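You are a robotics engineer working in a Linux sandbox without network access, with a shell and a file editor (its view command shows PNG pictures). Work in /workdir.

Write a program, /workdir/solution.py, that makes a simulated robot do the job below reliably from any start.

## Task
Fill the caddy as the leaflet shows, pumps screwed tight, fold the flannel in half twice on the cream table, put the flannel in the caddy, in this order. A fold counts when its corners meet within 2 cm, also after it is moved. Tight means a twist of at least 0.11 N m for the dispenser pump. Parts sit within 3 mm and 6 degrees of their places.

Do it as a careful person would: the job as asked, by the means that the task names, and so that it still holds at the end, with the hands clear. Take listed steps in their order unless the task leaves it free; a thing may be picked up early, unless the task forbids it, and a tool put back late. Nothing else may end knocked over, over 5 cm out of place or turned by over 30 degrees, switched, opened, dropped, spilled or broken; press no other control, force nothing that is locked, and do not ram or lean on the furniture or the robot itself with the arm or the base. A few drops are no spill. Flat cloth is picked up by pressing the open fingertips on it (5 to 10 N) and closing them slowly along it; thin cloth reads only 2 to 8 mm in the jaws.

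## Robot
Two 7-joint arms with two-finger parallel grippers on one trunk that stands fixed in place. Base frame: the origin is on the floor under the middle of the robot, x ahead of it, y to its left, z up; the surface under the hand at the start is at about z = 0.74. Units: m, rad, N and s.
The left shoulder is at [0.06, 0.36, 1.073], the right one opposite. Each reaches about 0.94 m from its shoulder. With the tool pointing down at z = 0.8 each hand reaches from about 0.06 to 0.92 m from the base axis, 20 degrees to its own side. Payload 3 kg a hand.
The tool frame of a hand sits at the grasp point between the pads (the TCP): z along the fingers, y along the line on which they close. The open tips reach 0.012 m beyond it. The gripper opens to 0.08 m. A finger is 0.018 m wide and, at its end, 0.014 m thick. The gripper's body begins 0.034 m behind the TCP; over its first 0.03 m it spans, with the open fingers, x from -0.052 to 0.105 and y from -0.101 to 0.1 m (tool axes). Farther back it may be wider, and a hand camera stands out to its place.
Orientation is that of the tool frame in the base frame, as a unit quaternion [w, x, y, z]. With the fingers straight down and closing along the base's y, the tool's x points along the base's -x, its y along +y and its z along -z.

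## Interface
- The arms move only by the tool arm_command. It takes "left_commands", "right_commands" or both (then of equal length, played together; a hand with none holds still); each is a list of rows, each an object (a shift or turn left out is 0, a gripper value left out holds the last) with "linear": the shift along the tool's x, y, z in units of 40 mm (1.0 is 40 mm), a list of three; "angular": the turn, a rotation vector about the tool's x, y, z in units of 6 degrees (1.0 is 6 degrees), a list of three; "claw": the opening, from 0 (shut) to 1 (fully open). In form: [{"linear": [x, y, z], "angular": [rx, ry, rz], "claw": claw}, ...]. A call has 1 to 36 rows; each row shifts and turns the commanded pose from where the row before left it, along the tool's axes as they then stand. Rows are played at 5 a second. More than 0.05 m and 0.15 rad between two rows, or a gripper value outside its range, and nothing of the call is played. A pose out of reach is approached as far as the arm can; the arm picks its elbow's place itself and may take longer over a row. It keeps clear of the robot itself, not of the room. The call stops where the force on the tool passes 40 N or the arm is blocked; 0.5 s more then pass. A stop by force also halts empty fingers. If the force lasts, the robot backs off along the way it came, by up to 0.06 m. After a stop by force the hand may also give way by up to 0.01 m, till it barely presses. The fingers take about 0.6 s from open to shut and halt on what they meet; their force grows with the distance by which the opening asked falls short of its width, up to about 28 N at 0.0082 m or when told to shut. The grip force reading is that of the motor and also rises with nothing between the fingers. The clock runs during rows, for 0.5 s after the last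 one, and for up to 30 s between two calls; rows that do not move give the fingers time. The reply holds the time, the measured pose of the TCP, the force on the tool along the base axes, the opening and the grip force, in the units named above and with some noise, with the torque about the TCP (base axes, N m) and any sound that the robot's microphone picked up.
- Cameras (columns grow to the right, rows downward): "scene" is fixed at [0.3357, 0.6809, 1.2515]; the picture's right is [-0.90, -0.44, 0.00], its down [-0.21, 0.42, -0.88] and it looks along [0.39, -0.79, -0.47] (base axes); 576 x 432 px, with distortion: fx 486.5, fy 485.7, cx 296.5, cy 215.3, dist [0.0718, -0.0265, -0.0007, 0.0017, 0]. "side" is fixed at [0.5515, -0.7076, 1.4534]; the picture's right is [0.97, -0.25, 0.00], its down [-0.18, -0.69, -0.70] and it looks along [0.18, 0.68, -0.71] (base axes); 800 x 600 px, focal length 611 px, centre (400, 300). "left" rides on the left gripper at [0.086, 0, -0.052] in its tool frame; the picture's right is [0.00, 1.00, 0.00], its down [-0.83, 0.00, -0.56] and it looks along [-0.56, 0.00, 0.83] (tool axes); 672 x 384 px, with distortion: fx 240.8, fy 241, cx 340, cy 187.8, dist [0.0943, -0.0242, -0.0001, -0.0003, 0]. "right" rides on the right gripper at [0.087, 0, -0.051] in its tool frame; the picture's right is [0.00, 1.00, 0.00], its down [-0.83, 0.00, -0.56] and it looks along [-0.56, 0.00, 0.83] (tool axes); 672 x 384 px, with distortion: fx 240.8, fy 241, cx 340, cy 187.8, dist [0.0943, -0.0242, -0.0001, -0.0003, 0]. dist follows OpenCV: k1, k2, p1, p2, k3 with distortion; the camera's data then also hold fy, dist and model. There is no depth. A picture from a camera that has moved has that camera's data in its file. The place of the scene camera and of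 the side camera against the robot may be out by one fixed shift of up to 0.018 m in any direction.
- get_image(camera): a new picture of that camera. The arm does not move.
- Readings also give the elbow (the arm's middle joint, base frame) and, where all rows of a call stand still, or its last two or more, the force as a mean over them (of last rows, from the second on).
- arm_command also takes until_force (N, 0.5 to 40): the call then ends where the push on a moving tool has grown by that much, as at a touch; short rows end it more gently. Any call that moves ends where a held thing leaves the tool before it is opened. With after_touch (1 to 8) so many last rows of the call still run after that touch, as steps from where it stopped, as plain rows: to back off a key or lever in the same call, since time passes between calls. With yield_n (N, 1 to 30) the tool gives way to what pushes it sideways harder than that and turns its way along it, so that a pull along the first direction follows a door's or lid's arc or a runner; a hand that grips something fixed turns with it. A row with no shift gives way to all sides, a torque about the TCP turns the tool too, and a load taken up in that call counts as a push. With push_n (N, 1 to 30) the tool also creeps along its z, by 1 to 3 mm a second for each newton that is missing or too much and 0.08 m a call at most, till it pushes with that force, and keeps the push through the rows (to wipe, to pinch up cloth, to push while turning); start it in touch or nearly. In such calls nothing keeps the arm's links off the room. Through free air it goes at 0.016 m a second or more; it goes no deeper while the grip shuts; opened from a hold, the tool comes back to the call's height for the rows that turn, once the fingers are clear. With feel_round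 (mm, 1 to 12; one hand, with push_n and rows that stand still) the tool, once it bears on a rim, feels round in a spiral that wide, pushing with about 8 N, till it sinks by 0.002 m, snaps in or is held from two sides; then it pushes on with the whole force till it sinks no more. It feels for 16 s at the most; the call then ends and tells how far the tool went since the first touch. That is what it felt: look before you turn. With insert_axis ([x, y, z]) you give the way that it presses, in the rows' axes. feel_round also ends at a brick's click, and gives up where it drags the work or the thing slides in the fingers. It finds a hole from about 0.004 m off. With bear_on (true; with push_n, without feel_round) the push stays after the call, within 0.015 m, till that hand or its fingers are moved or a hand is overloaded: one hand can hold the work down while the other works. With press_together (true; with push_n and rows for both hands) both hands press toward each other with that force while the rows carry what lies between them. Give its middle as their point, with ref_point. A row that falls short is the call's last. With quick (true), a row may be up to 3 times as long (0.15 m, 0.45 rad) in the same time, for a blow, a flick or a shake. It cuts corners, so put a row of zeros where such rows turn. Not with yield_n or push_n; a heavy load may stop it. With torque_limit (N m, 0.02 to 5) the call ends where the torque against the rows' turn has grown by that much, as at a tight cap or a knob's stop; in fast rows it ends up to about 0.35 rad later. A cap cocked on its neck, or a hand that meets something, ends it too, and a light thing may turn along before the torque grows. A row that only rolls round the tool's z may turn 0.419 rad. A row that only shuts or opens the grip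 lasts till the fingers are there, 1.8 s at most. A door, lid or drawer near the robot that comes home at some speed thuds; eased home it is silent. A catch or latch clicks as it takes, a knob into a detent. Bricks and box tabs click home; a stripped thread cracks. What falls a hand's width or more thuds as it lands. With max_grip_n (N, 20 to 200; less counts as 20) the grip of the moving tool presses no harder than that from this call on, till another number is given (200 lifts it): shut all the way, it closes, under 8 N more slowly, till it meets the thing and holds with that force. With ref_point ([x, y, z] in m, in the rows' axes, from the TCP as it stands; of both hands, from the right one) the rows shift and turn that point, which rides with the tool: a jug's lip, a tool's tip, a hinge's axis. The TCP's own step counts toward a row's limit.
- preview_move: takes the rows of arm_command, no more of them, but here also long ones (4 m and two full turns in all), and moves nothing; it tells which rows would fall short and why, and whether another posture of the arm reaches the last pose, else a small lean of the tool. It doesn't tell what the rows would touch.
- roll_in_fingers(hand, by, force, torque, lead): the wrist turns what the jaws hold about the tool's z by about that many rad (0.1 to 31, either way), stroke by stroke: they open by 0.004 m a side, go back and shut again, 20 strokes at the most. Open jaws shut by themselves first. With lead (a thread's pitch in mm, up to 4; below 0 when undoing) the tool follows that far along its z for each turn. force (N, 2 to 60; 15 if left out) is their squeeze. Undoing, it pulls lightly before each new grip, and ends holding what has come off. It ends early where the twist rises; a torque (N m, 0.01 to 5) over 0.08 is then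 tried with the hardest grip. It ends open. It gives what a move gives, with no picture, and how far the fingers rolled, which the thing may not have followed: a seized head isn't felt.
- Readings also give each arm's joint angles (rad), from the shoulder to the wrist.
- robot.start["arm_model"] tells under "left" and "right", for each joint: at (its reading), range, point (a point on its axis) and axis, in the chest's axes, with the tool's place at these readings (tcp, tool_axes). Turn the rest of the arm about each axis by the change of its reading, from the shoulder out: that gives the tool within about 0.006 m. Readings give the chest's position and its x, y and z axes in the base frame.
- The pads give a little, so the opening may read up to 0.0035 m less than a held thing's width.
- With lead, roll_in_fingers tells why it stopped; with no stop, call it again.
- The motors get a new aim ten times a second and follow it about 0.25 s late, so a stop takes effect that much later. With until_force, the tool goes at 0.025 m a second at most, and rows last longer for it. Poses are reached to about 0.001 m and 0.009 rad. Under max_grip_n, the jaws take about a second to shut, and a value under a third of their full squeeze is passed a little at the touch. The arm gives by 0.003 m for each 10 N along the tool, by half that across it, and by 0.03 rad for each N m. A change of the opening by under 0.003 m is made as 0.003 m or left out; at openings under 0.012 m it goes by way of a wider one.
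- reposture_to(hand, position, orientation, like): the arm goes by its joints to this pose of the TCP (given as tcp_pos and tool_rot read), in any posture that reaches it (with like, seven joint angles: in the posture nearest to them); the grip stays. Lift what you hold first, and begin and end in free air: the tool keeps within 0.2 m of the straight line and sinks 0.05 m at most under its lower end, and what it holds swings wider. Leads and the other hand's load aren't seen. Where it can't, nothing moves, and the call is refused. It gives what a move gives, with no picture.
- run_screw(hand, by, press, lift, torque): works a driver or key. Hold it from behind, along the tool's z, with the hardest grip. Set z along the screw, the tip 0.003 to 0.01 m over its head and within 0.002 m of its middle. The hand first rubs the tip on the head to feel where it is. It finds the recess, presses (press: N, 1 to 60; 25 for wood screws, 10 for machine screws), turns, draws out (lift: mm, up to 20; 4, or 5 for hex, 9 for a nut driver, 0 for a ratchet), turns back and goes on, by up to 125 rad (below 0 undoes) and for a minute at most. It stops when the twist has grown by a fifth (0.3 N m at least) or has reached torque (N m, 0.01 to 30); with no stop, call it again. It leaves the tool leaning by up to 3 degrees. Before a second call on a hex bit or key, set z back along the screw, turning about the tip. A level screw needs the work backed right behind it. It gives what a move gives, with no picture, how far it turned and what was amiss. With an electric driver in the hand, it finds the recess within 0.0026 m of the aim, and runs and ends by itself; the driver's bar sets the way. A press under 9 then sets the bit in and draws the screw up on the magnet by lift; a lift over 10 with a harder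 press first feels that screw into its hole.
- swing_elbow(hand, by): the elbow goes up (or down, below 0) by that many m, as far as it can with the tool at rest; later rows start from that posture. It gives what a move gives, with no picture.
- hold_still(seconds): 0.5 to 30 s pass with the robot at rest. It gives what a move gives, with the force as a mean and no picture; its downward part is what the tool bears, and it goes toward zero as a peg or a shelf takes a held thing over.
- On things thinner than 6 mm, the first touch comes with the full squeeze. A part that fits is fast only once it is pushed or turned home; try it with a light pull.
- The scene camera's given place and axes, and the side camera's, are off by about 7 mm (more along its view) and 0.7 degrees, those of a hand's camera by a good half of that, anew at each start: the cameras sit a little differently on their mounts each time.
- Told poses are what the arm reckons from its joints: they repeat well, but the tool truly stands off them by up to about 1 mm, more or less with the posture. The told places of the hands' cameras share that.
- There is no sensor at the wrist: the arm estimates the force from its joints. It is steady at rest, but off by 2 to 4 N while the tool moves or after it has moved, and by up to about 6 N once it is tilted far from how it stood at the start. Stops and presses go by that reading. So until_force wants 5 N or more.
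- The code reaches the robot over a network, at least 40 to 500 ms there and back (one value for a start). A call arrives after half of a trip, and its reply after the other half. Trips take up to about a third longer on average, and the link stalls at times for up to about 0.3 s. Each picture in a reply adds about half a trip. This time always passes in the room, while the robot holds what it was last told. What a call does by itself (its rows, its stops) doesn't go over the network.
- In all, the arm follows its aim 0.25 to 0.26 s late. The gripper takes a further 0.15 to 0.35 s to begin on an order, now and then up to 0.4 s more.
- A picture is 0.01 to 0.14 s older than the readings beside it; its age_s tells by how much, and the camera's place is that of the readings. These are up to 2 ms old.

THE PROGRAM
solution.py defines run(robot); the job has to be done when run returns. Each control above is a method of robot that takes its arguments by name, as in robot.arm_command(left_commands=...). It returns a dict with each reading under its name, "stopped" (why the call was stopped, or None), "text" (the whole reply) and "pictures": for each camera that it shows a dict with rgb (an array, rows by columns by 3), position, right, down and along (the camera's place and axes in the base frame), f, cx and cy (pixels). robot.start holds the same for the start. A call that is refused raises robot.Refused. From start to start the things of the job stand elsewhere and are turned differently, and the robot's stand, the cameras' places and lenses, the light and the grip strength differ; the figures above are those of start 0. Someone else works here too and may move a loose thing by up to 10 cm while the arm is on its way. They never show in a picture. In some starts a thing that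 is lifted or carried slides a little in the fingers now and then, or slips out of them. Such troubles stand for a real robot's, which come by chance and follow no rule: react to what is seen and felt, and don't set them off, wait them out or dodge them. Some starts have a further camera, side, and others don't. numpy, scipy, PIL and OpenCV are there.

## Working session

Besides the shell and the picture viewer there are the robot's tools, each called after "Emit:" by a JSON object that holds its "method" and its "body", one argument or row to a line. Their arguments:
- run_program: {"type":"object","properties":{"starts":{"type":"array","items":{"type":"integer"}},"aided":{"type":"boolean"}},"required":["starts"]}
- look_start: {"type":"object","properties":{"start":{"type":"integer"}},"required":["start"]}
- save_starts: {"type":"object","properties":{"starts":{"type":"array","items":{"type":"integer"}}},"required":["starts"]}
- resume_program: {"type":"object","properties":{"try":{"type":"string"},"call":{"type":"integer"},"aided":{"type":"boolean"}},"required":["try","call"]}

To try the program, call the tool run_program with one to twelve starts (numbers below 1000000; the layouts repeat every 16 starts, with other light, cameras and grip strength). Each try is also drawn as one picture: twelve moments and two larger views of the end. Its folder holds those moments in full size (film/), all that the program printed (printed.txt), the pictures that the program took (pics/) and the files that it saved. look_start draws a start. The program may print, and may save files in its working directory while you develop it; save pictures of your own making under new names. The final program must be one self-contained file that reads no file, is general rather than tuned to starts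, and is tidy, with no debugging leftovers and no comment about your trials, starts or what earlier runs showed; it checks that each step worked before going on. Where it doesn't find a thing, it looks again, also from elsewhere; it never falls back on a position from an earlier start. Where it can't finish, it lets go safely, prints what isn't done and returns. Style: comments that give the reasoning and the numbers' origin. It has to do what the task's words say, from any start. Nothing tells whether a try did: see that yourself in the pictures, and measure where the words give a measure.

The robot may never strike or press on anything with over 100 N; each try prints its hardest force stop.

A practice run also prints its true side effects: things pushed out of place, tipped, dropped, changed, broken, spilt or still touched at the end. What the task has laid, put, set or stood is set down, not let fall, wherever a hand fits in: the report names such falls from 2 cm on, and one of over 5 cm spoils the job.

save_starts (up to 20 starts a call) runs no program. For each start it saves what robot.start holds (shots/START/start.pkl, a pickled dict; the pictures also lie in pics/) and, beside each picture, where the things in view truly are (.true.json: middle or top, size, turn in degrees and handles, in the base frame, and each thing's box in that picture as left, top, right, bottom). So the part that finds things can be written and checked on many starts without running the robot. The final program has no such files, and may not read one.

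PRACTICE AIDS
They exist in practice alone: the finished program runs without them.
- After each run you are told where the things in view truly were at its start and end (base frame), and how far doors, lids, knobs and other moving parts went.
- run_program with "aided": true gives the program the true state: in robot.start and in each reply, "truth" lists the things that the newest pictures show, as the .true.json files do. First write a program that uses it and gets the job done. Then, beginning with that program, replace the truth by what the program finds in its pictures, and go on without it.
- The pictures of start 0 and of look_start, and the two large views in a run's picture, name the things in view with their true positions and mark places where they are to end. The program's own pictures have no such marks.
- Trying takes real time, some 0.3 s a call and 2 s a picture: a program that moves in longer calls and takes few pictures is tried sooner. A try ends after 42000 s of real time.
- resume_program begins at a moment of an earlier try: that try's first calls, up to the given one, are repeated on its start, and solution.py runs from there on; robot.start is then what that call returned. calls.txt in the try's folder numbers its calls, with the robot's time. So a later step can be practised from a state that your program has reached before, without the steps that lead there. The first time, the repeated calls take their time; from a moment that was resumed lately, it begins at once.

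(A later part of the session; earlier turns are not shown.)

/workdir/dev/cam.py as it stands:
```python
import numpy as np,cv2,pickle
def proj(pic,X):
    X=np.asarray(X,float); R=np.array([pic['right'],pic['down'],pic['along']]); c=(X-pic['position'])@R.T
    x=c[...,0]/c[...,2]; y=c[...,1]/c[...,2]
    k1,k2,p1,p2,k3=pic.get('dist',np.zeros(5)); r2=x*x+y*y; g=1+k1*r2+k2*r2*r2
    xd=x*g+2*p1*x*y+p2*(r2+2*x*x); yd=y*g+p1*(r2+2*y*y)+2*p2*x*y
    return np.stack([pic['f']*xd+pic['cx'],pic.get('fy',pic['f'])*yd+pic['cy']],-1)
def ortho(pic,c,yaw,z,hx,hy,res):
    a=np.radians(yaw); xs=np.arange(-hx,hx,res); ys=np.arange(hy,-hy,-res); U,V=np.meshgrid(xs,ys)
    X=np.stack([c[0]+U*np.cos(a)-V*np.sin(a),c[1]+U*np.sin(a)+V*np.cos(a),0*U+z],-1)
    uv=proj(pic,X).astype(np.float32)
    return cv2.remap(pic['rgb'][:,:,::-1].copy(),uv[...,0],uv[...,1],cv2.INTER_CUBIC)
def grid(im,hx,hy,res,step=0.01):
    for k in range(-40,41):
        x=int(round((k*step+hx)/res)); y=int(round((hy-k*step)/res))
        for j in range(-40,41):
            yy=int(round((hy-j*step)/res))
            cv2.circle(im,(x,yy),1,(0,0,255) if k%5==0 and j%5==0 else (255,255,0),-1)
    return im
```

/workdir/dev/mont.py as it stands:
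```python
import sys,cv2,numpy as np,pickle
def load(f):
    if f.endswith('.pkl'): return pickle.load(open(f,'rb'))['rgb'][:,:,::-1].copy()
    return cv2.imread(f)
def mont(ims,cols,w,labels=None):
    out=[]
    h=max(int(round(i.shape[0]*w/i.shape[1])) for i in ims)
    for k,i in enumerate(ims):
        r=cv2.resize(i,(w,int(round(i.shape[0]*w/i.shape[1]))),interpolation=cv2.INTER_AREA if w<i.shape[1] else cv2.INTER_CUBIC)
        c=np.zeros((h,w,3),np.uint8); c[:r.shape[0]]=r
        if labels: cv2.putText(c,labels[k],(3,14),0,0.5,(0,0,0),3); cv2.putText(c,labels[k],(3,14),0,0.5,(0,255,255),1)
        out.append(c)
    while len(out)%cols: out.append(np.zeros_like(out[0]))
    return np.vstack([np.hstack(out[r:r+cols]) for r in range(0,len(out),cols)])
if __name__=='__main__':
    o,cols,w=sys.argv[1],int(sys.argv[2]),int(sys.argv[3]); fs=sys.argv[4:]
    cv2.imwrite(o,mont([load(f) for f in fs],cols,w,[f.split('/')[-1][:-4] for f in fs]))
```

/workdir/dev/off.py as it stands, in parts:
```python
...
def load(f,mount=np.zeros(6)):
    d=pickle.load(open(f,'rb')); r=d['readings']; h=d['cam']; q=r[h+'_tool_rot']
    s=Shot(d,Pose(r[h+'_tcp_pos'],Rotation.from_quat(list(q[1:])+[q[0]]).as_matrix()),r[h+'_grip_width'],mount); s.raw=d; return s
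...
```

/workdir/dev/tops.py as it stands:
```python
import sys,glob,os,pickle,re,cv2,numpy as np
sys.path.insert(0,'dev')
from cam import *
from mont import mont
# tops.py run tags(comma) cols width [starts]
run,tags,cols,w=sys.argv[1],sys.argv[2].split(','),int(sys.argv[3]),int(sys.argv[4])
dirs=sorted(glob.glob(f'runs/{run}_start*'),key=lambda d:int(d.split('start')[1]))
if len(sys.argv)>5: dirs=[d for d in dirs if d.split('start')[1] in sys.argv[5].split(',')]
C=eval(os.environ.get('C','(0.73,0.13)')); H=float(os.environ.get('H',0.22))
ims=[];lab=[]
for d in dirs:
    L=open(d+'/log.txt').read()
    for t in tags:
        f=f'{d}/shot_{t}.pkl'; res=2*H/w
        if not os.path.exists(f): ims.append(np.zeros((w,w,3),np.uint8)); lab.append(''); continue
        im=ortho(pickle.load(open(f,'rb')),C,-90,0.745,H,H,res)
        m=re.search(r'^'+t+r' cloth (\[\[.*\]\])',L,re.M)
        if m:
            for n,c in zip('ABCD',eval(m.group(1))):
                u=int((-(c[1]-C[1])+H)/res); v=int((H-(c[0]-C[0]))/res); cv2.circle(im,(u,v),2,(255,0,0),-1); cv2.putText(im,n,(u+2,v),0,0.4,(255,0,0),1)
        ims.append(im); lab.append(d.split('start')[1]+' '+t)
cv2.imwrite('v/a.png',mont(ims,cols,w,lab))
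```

```bash
cd /workdir; python3 - <<'E'
import json,pickle
d=json.load(open('shots/0/pics/000_side.true.json'))
for t in (d['things'] if isinstance(d,dict) else d): print(t)
s=pickle.load(open('shots/0/start.pkl','rb'))
print(s.keys()); print(s['arm_model']); print(s['text'][:1500])
E
cat runs/007_start0/log.txt | cut -c1-260 | head -60; ls runs/007_start0
```

```text
{'name': 'caddy', 'centre': [0.823, -0.261, 0.755], 'size': [0.26, 0.196, 0.03], 'yaw': -95.0, 'tilt': 0, 'foot_top_z': [0.74, 0.77], 'box': [431, 304, 628, 489]}
{'name': 'hand wash bottle', 'centre': [0.597, -0.214, 0.789], 'size': [0.046, 0.046, 0.098], 'yaw': -89.0, 'tilt': 0, 'foot_top_z': [0.74, 0.838], 'box': [335, 348, 373, 418]}
{'name': 'hand lotion bottle', 'centre': [0.65, -0.313, 0.789], 'size': [0.046, 0.046, 0.098], 'yaw': -86.0, 'tilt': 0, 'foot_top_z': [0.74, 0.838], 'box': [386, 398, 434, 463]}
{'name': 'soap bar', 'centre': [0.634, -0.119, 0.771], 'size': [0.046, 0.024, 0.062], 'yaw': -3.0, 'tilt': 0, 'foot_top_z': [0.74, 0.802], 'box': [356, 311, 380, 351]}
{'name': 'dispenser pump', 'centre': [0.641, -0.386, 0.805], 'size': [0.032, 0.046, 0.105], 'yaw': -90.0, 'tilt': 0, 'foot_top_z': [0.753, 0.858], 'box': [399, 448, 440, 489]}
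{'name': 'dispenser pump', 'centre': [0.641, -0.446, 0.805], 'size': [0.032, 0.046, 0.105], 'yaw': -90.0, 'tilt': 0, 'foot_top_z': [0.753, 0.858], 'box': [414, 498, 457, 540]}
{'name': 'flannel', 'centre': [0.765, 0.273, 0.761], 'corners': [[0.864, 0.297, 0.744], [0.692, 0.39, 0.743], [0.717, 0.223, 0.758], [0.808, 0.173, 0.743]], 'top_z': 0.798, 'own_corners': [[0.864, 0.297, 0.744], [0.808, 0.173, 0.743], [0.818, 0.22, 0.769], [0.692, 0.39, 0.743]], 'lies_open': 0.31, 'box': [346, 152, 430, 211]}
{'name': 'cream table', 'top': [0.915, -0.02, 0.74], 'size': [1.28, 0.7], 'yaw': -90.0}
{'name': 'caddy', 'top': [0.82, -0.292, 0.746], 'size': [0.186, 0.184], 'yaw': -95.0}
{'name': 'pump holder', 'centre': [0.648, -0.416, 0.777], 'size': [0.11, 0.06, 0.075], 'yaw': -90.0, 'tilt': 0, 'foot_top_z': [0.74, 0.815], 'box': [394, 451, 476, 583]}
dict_keys(['stopped', 'text', 'time', 'left_tcp_pos', 'left_tool_rot', 'left_contact_force', 'left_moment', 'left_grip_width', 'left_gripper_force', 'left_joint angles', 'left_elbow', 'right_tcp_pos', 'right_tool_rot', 'right_contact_force', 'right_moment', 'right_grip_width', 'right_gripper_force', 'right_joint angles', 'right_elbow', 'chest position', 'chest axes', 'pictures', 'arm_model'])
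{'left': {'at': [0.19879, 0.31625, 0.08971, 1.78041, -0.03264, 1.04598, 0.30072], 'range': [[-2.86234, 2.86234], [-1.72788, 1.72788], [-2.86234, 2.86234], [0.10472, 3.03687], [-2.86234, 2.86234], [-0.57596, 3.12414], [-3.64774, 2.07694]], 'point': [[0.06, 0.36, 0.0], [0.06, 0.36, 0.0], [0.1563, 0.3406, 0.3003], [0.2314, 0.3179, 0.2748], [0.5892, 0.21, 0.1539], [0.5892, 0.21, 0.1539], [0.6733, 0.184, 0.0469]], 'axis': [[0.0, 0.0, -1.0], [0.1975, 0.9803, 0.0], [-0.3048, 0.0614, -0.9504], [0.2801, 0.9596, -0.0278], [-0.8269, 0.2559, 0.5007], [0.2959, 0.9552, 0.0004], [-0.0005, -0.0003, 1.0]], 'slides': [False, False, False, False, False, False, False], 'tcp': [0.6733, 0.184, -0.0531], 'tool_axes': [[-1.0, -0.0003, -0.0005], [-0.0003, 1.0, 0.0003], [0.0005, 0.0003, -1.0]]}, 'right': {'at': [-0.00367, -0.09564, 0.0562, 2.30942, 0.00698, 0.92852, 0.04695], 'range': [[-2.86234, 2.86234], [-1.72788, 1.72788], [-2.86234, 2.86234], [0.10472, 3.03687], [-2.86234, 2.86234], [-0.57596, 3.12414], [-3.64774, 2.07694]], 'point': [[0.06, -0.36, 0.0], [0.06, -0.36, 0.0], [0.0298, -0.3599, 0.3146], [0.1119, -0.3556, 0.3224], [0.4682, -0.3378, 0.1581], [0.4682, -0.3378, 0.1581], [0.5559, -0.3335, 0.051]], 'axis': [[0.0, 0.0, 1.0], [0.0037, 1.0, 0.0], [-0.0954, 0.0003, 0.9954], [-0.0523, 0.9986, -0.0054], [0.7992, 0.0386, -0.5998], [-0.0481, 0.9988, 0.0003], [-0.0011, 0.0002, -1.0]], 'slides': [False, False, False, False, False, False, False], 'tcp': [0.5558, -0.3335, -0.049], 'tool_axes': [[-1.0, -0.0011, 0.0011], [-0.0011, 1.0, 0.0002], [-0.0011, 0.0002, -1.0]]}}
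time: 0.0
left_tcp_pos: [0.673, 0.1841, 1.0199]
left_tool_rot: [0.0, 0.0, 1.0, 0.0]
left_contact_force: [0.0, 0.0, 0.0]
left_moment: [0.0, 0.0, 0.0]
left_grip_width: 0.08
left_gripper_force: 0.2
left_joint angles: [0.199, 0.316, 0.089, 1.78, -0.033, 1.045, 0.3]
left_elbow: [0.2311, 0.3179, 1.3479]
right_tcp_pos: [0.5557, -0.3336, 1.0241]
right_tool_rot: [-0.001, -0.001, 1.0, 0.0]
right_contact_force: [0.0, 0.0, 0.0]
right_moment: [0.0, 0.0, 0.0]
right_grip_width: 0.08
right_gripper_force: 0.0
right_joint angles: [-0.003, -0.096, 0.056, 2.309, 0.007, 0.929, 0.047]
right_elbow: [0.1121, -0.356, 1.395]
chest position: [0.0002, -0.0001, 1.073]
chest axes: [[1.0, 0.0, 0.0], [0.0, 1.0, 0.0], [0.0, 0.0, 1.0]]
{'bring': 'A1', 'side': 1, 'edge': 0, 'arc': 0, 'lean': 0, 'op2': 0.04, 'd2': 0.06, 'roll2': 0, 'dz2': 0.001, 'carry': 'straddle'}
SHORT time: 52.0
left_tcp_pos: [0.7643, 0.1934, 0.9569]
left_tool_rot: [-0.189, 0.033, 0.979, -0.072]
left_contact_force: [-1.6, -0.7, -1.9]
left_moment: [-0.05, -0.2, -0.02]
left_grip_width: 0.08
left_gripper_force: 0.0
left_joint angles: [0.136, 1.189, 0.134, 0.438, 0.084, 1.871, 0.152]
left_elbow: [0.3
T 52.0
down t=54.8 left p=[0.8472, 0.3001, 0.7558] q=[0.036, 0.087, 0.996, 0.003] F=[-1.0, -1.3, 2.8] M=[0.1, 0.01, 0.11] w=0.0401 g=0.4 j=[0.035, 1.208, 0.073, 0.974, -0.093, 0.89, -0.059] stop=None
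pinch t=57.7 left p=[0.8469, 0.3002, 0.7561] q=[0.037, 0.088, 0.995, 0.003] F=[-0.1, -1.0, 2.6] M=[0.09, 0.11, 0.11] w=0.0042 g=28.2 j=[0.033, 1.204, 0.073, 0.983, -0.093, 0.883, -0.061] stop=None
brought cloth [[0.679, -0.037, 0.744], [0.67, 0.066, 0.743], [0.675, 0.113, 0.757], [0.814, 0.192, 0.743]] open 0.36 top 0.798
spread [0.80146925 0.17641217] -128.79510790934023 [ 0.68725002 -0.01878086] 65.63794806416708
 t=69.9 left p=[0.8037, 0.1754, 0.7582] q=[0.006, 0.901, 0.433, 0.002] F=[-3.3, -1.2, 6.7] M=[0.0, -0.2, -0.04] w=0.0397 g=0.1 j=[0.014, 1.178, 0.374, 1.075, -0.417, 0.948, -1.834] stop=None
 t=69.9 right p=[0.6875, -0.0182, 0.7554] q=[0.001, -0.543, 0.84, -0.002] F=[1.0, -0.8, 4.9] M=[-0.02, 0.07, 0.06] w=0.0399 g=0.0 j=[0.318, 0.972, 0.225, 1.438, -0.276, 0.759, -0.501] stop=None
 t=77.3 left p=[0.8038, 0.1755, 0.7583] q=[0.004, 0.902, 0.431, 0.004] F=[-2.4, -2.3, 6.5] M=[0.05, 0.02, 0.02] w=0.008 g=8.0 j=[0.016, 1.176, 0.37, 1.075, -0.421, 0.948, -1.834] stop=None
 t=77.3 right p=[0.6875, -0.0178, 0.7553] q=[0.001, -0.545, 0.839, 0.001] F=[-0.5, -0.7, 5.0] M=[0.0, 0.02, -0.1] w=0.0042 g=28.0 j=[0.314, 0.974, 0.229, 1.435, -0.272, 0.761, -0.508] stop=None
hang1 cloth [[0.58, -0.037, 1.029], [0.593, 0.013, 0.775], [0.545, 0.215, 0.843], [0.595, 0.206, 0.944]] open 0.17 top 1.029
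 t=80.3 left p=[0.5817, 0.1928, 1.0263] q=[-0.004, 0.707, 0.708, -0.001] F=[0.0, -1.0, -2.1] M=[-0.01, 0.0, 0.08] w=0.0061 g=2.8 j=[-0.164, 0.058, 0.48, 2.124, -0.035, 0.976, -1.234] stop=None
 t=80.3 right p=[0.579, -0.0218, 1.028] q=[-0.001, -0.705, 0.709, -0.002] F=[1.2, 1.3, -0.1] M=[-0.15, 0.09, -0.06] w=0.0042 g=28.3 j=[0.18, 0.276, 0.435, 1.847, -0.138, 1.049, -0.897] stop=None
 t=83.7 left p=[0.8084, 0.1921, 0.7697] q=[0.225, 0.679, 0.681, 0.154] F=[0.6, 0.2, 0.7] M=[-0.15, 0.17, 0.27] w=0.0061 g=3.2 j=[0.108, 0.991, 0.065, 1.559, -0.572, 0.049, -0.874] stop=None
 t=83.7 right p=[0.8101, -0.0231, 0.769] q=[-0.224, 0.682, -0.678, 0.157] F=[0.2, 0.1, 0.6] M=[0.05, 0.13, 0.11] w=0.004 g=28.4 j=[0.368, 1.145, 0.044, 1.229, -0.581, 0.264, -0.677] stop=None
spread cloth [[0.838, -0.05, 0.761], [0.6, 0.02, 0.75], [0.643, 0.199, 0.759], [0.765, 0.205, 0.743]] open 0.64 top 0.771
edge 0.18409236811991966 -13.507838875273006
 t=99.0 left p=[0.6551, 0.1818, 0.7587] q=[0.003, 0.786, 0.618, 0.005] F=[-0.4, -2.1, 8.1] M=[0.04, -0.17, 0.11] w=0.0029 g=12.9 j=[0.017, 0.742, 0.269, 1.895, -0.361, 0.541, -1.283] stop=None
 t=99.0 right p=[0.6176, 0.0317, 0.7556] q=[0.003, -0.619, 0.785, 0.0] F=[-0.1, 0.2, 4.5] M=[0.08, -0.07, 0.1] w=0.0042 g=6.3 j=[0.372, 0.887, 0.269, 1.618, -0.333, 0.675, -0.529] stop=None
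hang2 cloth [[0.641, -0.059, 0.783], [0.59, -0.007, 1.014], [0.59, 0.174, 1.023], [0.687, 0.186, 0.772]] open 0.24 top 1.024
half cloth [[0.6, -0.068, 0.743], [0.807, -0.007, 0.82], [0.801, 0.173, 0.834], [0.615, 0.207, 0.749]] open 0.68 top 0.834
near cloth [[0.596, -0.068, 0.743], [0.642, -0.025, 0.773], [0.652, 0.155, 0.784], [0.615, 0.207, 0.749]] open 0.51 top 0.788
placed cloth [[0.591, -0.069, 0.743], [0.622, -0.025, 0.75], [0.635, 0.156, 0.763], [0.613, 0.205, 0.749]] open 0.48 top 0.785
opened cloth [[0.604, -0.068, 0.743], [0.636, -0.026, 0.752], [0.643, 0.149, 0.76], [0.631, 0.205, 0.749]] open 0.49 top 0.783
fold1 cloth [[0.603, -0.069, 0.743], [0.63, -0.027, 0.748], [0.638, 0.167, 0.77], [0.631, 0.205, 0.749]] open 0.49 top 0.787
down2 t=116.5 left p=[0.6953, 0.1673, 0.7596] q=[0.005, 0.041, 0.999, -0.005] F=[-3.4, -1.1, 9.4] M=[-0.22, -0.03, -0.13] w=0.0401 g=0.0 j=[0.218, 0.81, 0.08, 1.721, -0.086, 0.602, 0.262] stop=None
pinch2 t=118.3 left p=[0.6953, 0.1633, 0.7593] q=[0.003, 0.039, 0.999, -0.001] F=[0.0, -6.1, 14.9] M=[-0.13, -0.06, -0.03] w=0.008 g=7.2 j=[0.232, 0.815, 0.072, 1.71, -0.091, 0.614, 0.278] stop=None
SHORT time: 122.1
left_tcp_pos: [0.6779, -0.0088, 0.8019]
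left_tool_rot: [-0.003, 0.036, 0.995, 0.093]
left_contact_force: [-0.8, -0.8, -1.1]
left_moment: [0.07, -0.12, 0.05]
left_grip_width: 0.0063
left_gripper_force: 2.9
left_joint angles: [0.408, 0.951, 0.225, 1.311, -0.4, 1.028, 0.71]
left_elbow: [0.3
arc2 cloth [[0.604, -0.058, 0.743], [0.63, -0.016, 0.748], [0.636, -0.035, 0.791], [0.621, 0.119, 0.761]] open 0.32 top 0.825
placed2 cloth [[0.604, -0.058, 0.743], [0.633, -0.014, 0.75], [0.631, -0.03, 0.765], [0.624, 0.107, 0.773]] open 0.3 top 0.805
fold2 cloth [[0.602, -0.039, 0.743], [0.632, 0.008, 0.748], [0.663, -0.052, 0.785], [0.629, 0.135, 0.745]] open 0.32 top 0.793
STOPPED stopped in row 6 (right hand): the force on the tool changed by as much as was asked; the 
down3 t=140.2 right p=[0.656, 0.0285, 0.764] q=[0.002, -0.254, 0.967, -0.005] F=[0.1, 1.9, 5.0] M=[-0.39, -0.1, 0.01] w=0.0798 g=0.0 j=[0.435, 0.937, 0.176, 1.466, -0.222, 0.756, 0.19] stop=stopped in row 6 (right hand): the force on the tool changed by as muc
pinch3 t=143.3 right p=[0.6566, 0.0274, 0.7652] q=[0.0, -0.252, 0.968, 0.001] F=[-0.6, -0.1, 8.0] M=[-0.07, -0.07, -0.06] w=0.0088 g=28.1 j=[0.424, 0.935, 0.185, 1.466, -0.213, 0.759, 0.182] stop=None
carried cloth [[0.812, -0.314, 0.894], [0.834, -0.283, 0.949], [0.86, -0.324, 0.937], [0.834, -0.208, 0.9]] open 0.19 top 0.993
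SHORT time: 151.8
left_tcp_pos: [0.6, 0.301, 1.0004]
left_tool_rot: [0.0, 0.001, 1.0, 0.001]
left_contact_force: [-0.3, -0.8, -1.6]
left_moment: [0.04, 0.0, 0.13]
left_grip_width: 0.0502
left_gripper_force: 0.0
left_joint angles: [-0.227, 0.072, 0.34, 2.178, -0.033, 0.895, 0.131]
calls.txt
film
film.png
log.txt
pics
printed.txt
shot_brought.pkl
shot_end_r.pkl
shot_fold1.pkl
shot_fold1r.pkl
shot_fold2.pkl
shot_fold2r.pkl
shot_h_h.pkl
shot_h_s.pkl
shot_half_l.pkl
shot_heap.pkl
shot_near_l.pkl
shot_p_l.pkl
shot_q_l.pkl
shot_r_l.pkl
shot_s0.pkl
shot_s1.pkl
shot_s2.pkl
shot_s3.pkl
shot_s4.pkl
shot_s5.pkl
shot_sl0.pkl
shot_sl1.pkl
shot_sl2.pkl
shot_spread.pkl
shot_spreadr.pkl
shot_t_r.pkl
shot_t_s.pkl
shot_u_r.pkl
solution.py
truth.pkl
```

View /workdir/start0/pics/000_side.png

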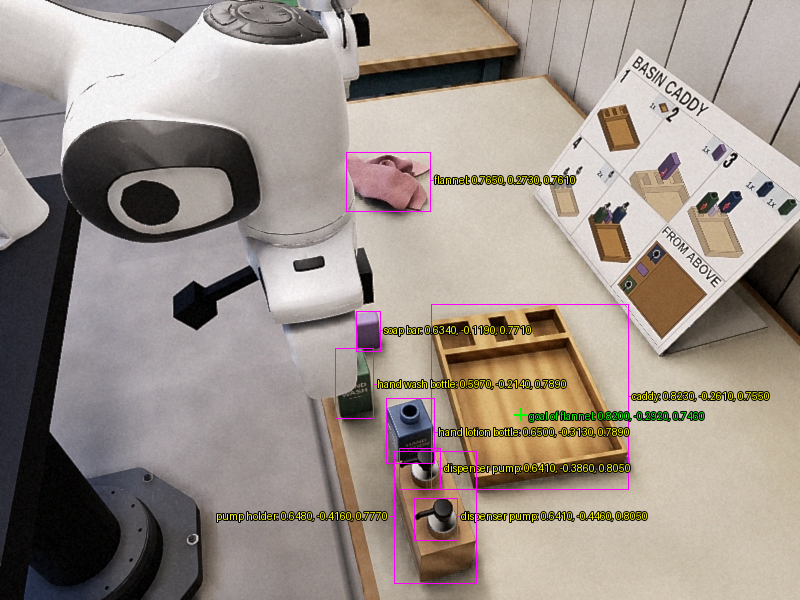

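View /workdir/start0/pics/000_scene.png

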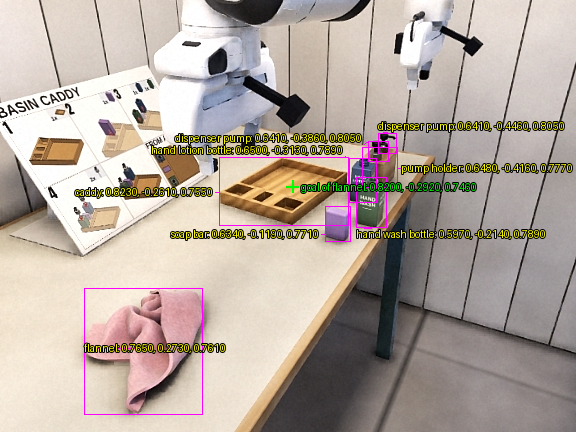

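```bash
cd /workdir; for s in 4 13; do echo == $s; grep -v '^left_\|^right_' runs/007_start$s/log.txt | sed 's/q=.*F=/F=/; s/M=.*w=/w=/; s/ j=.*stop=None//' | cut -c1-200; done; python3 dev/tops.py 007 heap,brought,spread,fold1,fold2 5 330 4,13
```

```text
== 4
{'bring': 'D1', 'side': 2, 'edge': 1, 'arc': 1, 'lean': 0, 'op2': 0.05, 'd2': 0.06, 'roll2': 9, 'dz2': 0.001, 'carry': 'deep'}
SHORT time: 29.7
SHORT time: 53.3
T 53.3
down t=56.5 left p=[0.7047, 0.3723, 0.7553] F=[0.0, -0.6, 3.7] w=0.0402 g=0.3
pinch t=63.5 left p=[0.7049, 0.3719, 0.7556] F=[-0.3, -2.2, 3.4] w=0.0066 g=6.6
brought cloth [[0.553, 0.229, 0.743], [0.707, 0.302, 0.743], [0.832, 0.1, 0.743], [0.609, -0.021, 0.743]] open 0.66 top 0.78
spread [0.56436542 0.21254317] -55.370264561076134 [ 0.61056918 -0.00106165] 85.50000062197775
 t=78.1 left p=[0.5653, 0.2122, 0.7557] F=[0.3, 1.5, 2.6] w=0.0398 g=0.0
 t=78.1 right p=[0.6117, 0.0006, 0.7558] F=[-0.9, -0.2, 1.9] w=0.04 g=0.0
 t=84.8 left p=[0.5662, 0.2125, 0.7563] F=[2.0, 0.5, 0.9] w=0.013 g=1.2 j=[0.394, 0.553, -0.093, 2.258, 0.143, 0.33, -0.784] stop=stopped in row 2 (left hand): the held thing left the tool; the comman
 t=84.8 right p=[0.6121, 0.0001, 0.7566] F=[-0.2, -0.3, 1.8] w=0.0141 g=2.7 j=[0.311, 0.834, 0.283, 1.723, -0.354, 0.634, -0.7] stop=stopped in row 2 (left hand): the held thing left the tool; the com
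STOPPED stopped in row 2 (right hand): the held thing left the tool; the commanded pose is now the
hang1 cloth [[0.539, 0.242, 0.743], [0.701, 0.302, 0.743], [0.833, 0.102, 0.743], [0.59, -0.025, 0.743]] open 0.75 top 0.774
 t=85.7 left p=[0.5651, 0.2124, 0.803] F=[1.5, -0.3, -0.8] w=0.0125 g=0.0 j=[0.412, 0.429, -0.115, 2.295, 0.113, 0.419, -0.761] stop=stopped in row 2 (right hand): the held thing left the tool; the co
 t=85.7 right p=[0.6119, -0.0009, 0.8032] F=[0.5, 1.0, -0.3] w=0.0125 g=0.1 j=[0.286, 0.737, 0.314, 1.761, -0.326, 0.695, -0.716] stop=stopped in row 2 (right hand): the held thing left the tool; the 
 t=90.7 left p=[0.8099, 0.1928, 0.7704] F=[2.3, 0.9, -1.2] w=0.0125 g=0.0
 t=90.7 right p=[0.8095, -0.0232, 0.7698] F=[1.2, -0.2, -0.6] w=0.0125 g=0.1
spread cloth [[0.539, 0.242, 0.744], [0.701, 0.302, 0.743], [0.833, 0.102, 0.743], [0.59, -0.025, 0.743]] open 0.75 top 0.773
edge 0.27182715096178306 10.813877513624949
 t=106.7 left p=[0.558, 0.2198, 0.7555] F=[0.4, 0.4, 7.3] w=0.0035 g=4.3
 t=106.7 right p=[0.599, 0.0028, 0.756] F=[-1.0, 0.0, 4.7] w=0.0 g=16.6
STOPPED stopped in row 3 (left hand): the held thing left the tool; the commanded pose is now the 
hang2 cloth [[0.531, 0.238, 0.742], [0.698, 0.303, 0.743], [0.829, 0.085, 0.743], [0.583, -0.027, 0.743]] open 0.77 top 0.772
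half cloth [[0.531, 0.238, 0.742], [0.698, 0.303, 0.743], [0.829, 0.085, 0.743], [0.583, -0.027, 0.743]] open 0.77 top 0.772
SHORT time: 114.8
near cloth [[0.531, 0.238, 0.742], [0.698, 0.303, 0.743], [0.829, 0.085, 0.743], [0.583, -0.027, 0.743]] open 0.77 top 0.772
SHORT time: 115.8
placed cloth [[0.531, 0.238, 0.742], [0.698, 0.303, 0.743], [0.829, 0.085, 0.743], [0.583, -0.027, 0.743]] open 0.77 top 0.772
opened cloth [[0.531, 0.238, 0.742], [0.698, 0.303, 0.743], [0.829, 0.085, 0.743], [0.583, -0.027, 0.743]] open 0.77 top 0.772
fold1 cloth [[0.531, 0.238, 0.742], [0.698, 0.303, 0.743], [0.829, 0.085, 0.743], [0.583, -0.027, 0.743]] open 0.77 top 0.772
down2 t=123.7 left p=[0.6779, 0.2743, 0.7599] F=[1.0, 0.6, -0.6] w=0.0499 g=0.0
pinch2 t=125.6 left p=[0.6794, 0.2726, 0.7592] F=[0.6, -0.7, 6.6] w=0.0102 g=19.3
arc2 cloth [[0.539, 0.159, 0.749], [0.761, 0.124, 0.796], [0.829, 0.086, 0.743], [0.579, -0.024, 0.743]] open 0.57 top 0.825
placed2 cloth [[0.541, 0.161, 0.749], [0.767, 0.109, 0.756], [0.83, 0.086, 0.743], [0.578, -0.024, 0.743]] open 0.56 top 0.792
fold2 cloth [[0.541, 0.161, 0.75], [0.771, 0.059, 0.771], [0.83, 0.086, 0.743], [0.578, -0.024, 0.743]] open 0.56 top 0.776
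down3 t=140.4 right p=[0.6754, 0.1109, 0.758] F=[-1.6, -1.8, 7.6] w=0.0797 g=0.2
pinch3 t=144.6 right p=[0.675, 0.1111, 0.7584] F=[-0.6, -0.5, 8.7] w=0.0107 g=19.7
SHORT time: 146.7
carried cloth [[0.612, 0.182, 0.833], [0.701, 0.094, 0.871], [0.691, 0.118, 0.787], [0.629, 0.105, 0.785]] open 0.16 top 0.956
laid cloth [[0.883, -0.279, 0.776], [0.85, -0.451, 0.754], [0.879, -0.282, 0.749], [0.85, -0.254, 0.781]] open 0.28 top 0.814
end cloth [[0.793, -0.284, 0.829], [0.777, -0.349, 0.81], [0.88, -0.279, 0.749], [0.849, -0.259, 0.788]] open 0.2 top 0.933
== 13
{'bring': 'D1', 'side': 2, 'edge': 1, 'arc': 0, 'lean': 15, 'op2': 0.05, 'd2': 0.06, 'roll2': 0, 'dz2': 0.001, 'carry': 'deep'}
SHORT time: 50.5
T 50.5
down t=53.7 left p=[0.7059, 0.3734, 0.7558] F=[-0.9, -0.5, 4.6] w=0.0402 g=0.4
pinch t=60.3 left p=[0.7066, 0.3734, 0.7564] F=[-1.9, 0.2, 4.9] w=0.0064 g=7.9
brought cloth [[0.554, 0.231, 0.743], [0.709, 0.301, 0.743], [0.832, 0.1, 0.743], [0.611, -0.005, 0.743]] open 0.67 top 0.777
spread [0.56530069 0.21449866] -55.59530583325149 [0.6126136 0.0149348] 85.37234535553063
 t=75.9 left p=[0.5655, 0.2144, 0.7549] F=[-3.9, 0.6, 8.3] w=0.0395 g=0.0
 t=75.9 right p=[0.6126, 0.0159, 0.7562] F=[-0.2, -1.7, 8.3] w=0.0398 g=0.0
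 t=83.2 left p=[0.5655, 0.2145, 0.7557] F=[-0.5, 1.4, 4.0] w=0.0056 g=4.7
 t=83.2 right p=[0.613, 0.0159, 0.7562] F=[-0.8, -0.3, 6.9] w=0.0062 g=10.3
hang1 cloth [[0.581, 0.209, 1.029], [0.566, 0.172, 0.754], [0.589, -0.066, 0.797], [0.578, -0.056, 1.033]] open 0.14 top 1.037
 t=86.2 left p=[0.5802, 0.1927, 1.0282] F=[0.2, -0.3, 0.0] w=0.0027 g=24.8
 t=86.2 right p=[0.5809, -0.0244, 1.028] F=[-1.8, 2.3, 1.8] w=0.0062 g=10.5
 t=89.6 left p=[0.8099, 0.1935, 0.7687] F=[-0.8, 2.1, 0.1] w=0.0027 g=24.3
 t=89.6 right p=[0.8092, -0.0225, 0.7693] F=[-0.2, 1.0, 1.7] w=0.0061 g=10.0
spread cloth [[0.841, 0.209, 0.745], [0.568, 0.161, 0.743], [0.633, -0.062, 0.743], [0.8, -0.037, 0.749]] open 0.9 top 0.768
edge 0.23228000344411917 16.25033803379041
 t=104.1 left p=[0.5902, 0.1406, 0.7557] F=[-0.4, 1.9, 5.8] w=0.0 g=7.5
 t=104.1 right p=[0.64, -0.0329, 0.7565] F=[-3.3, -0.4, 7.8] w=0.0069 g=19.0
hang2 cloth [[0.688, 0.075, 0.744], [0.524, -0.093, 0.839], [0.603, -0.068, 1.009], [0.618, -0.045, 0.765]] open 0.17 top 1.025
half cloth [[0.71, 0.055, 0.743], [0.627, -0.022, 0.778], [0.778, -0.064, 0.836], [0.594, -0.042, 0.743]] open 0.31 top 0.842
near cloth [[0.73, -0.007, 0.745], [0.613, -0.006, 0.775], [0.568, -0.11, 0.743], [0.575, -0.003, 0.743]] open 0.28 top 0.784
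STOPPED stopped in row 7 (left hand): the arm was blocked (arm near the other arm); the commanded 
placed cloth [[0.742, 0.027, 0.744], [0.631, 0.01, 0.775], [0.607, -0.103, 0.753], [0.594, -0.001, 0.743]] open 0.28 top 0.785
opened cloth [[0.734, 0.036, 0.744], [0.624, 0.009, 0.779], [0.624, -0.126, 0.743], [0.588, -0.002, 0.743]] open 0.29 top 0.785
fold1 cloth [[0.734, 0.036, 0.744], [0.623, 0.008, 0.777], [0.624, -0.13, 0.743], [0.587, -0.003, 0.743]] open 0.29 top 0.785
SHORT time: 125.4
down2 t=125.4 left p=[0.7147, -0.0323, 0.7646] F=[-3.2, 1.5, 20.9] w=0.0498 g=0.0
SHORT time: 127.5
pinch2 t=127.5 left p=[0.7133, -0.0361, 0.7638] F=[-6.8, -5.2, 31.3] w=0.0232 g=22.0
SHORT time: 129.3
arc2 cloth [[0.736, 0.029, 0.744], [0.63, 0.006, 0.775], [0.638, -0.128, 0.746], [0.593, -0.008, 0.743]] open 0.27 top 0.779
placed2 cloth [[0.716, -0.016, 0.744], [0.607, -0.028, 0.775], [0.611, -0.163, 0.745], [0.57, -0.034, 0.743]] open 0.27 top 0.778
STOPPED stopped in row 2 (left hand): the arm was blocked (arm near the other arm); the commanded 
fold2 cloth [[0.717, -0.011, 0.745], [0.607, -0.023, 0.774], [0.608, -0.18, 0.743], [0.569, -0.033, 0.743]] open 0.3 top 0.781
STOPPED stopped in row 6 (right hand): the force on the tool changed by as much as was asked; the 
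down3 t=143.3 right p=[0.6658, -0.054, 0.7692] F=[-1.4, 1.1, 6.8] w=0.0798 g=0.2 j=[0.452, 0.826, 0.017, 1.648, -0.031, 0.667, 0.326] stop=stopped in row 6 (right hand): the force on the tool changed 
pinch3 t=146.4 right p=[0.6652, -0.0547, 0.7706] F=[-1.7, 0.6, 9.7] w=0.025 g=23.2
carried cloth [[0.908, -0.198, 0.929], [0.841, -0.275, 0.949], [0.893, -0.336, 0.87], [0.834, -0.318, 0.917]] open 0.15 top 0.984
SHORT time: 154.1
laid cloth [[0.865, -0.261, 0.753], [0.798, -0.336, 0.783], [0.863, -0.412, 0.749], [0.779, -0.367, 0.749]] open 0.19 top 0.801
SHORT time: 160.8
end cloth [[0.863, -0.262, 0.752], [0.793, -0.343, 0.784], [0.863, -0.412, 0.749], [0.775, -0.375, 0.749]] open 0.23 top 0.8
```

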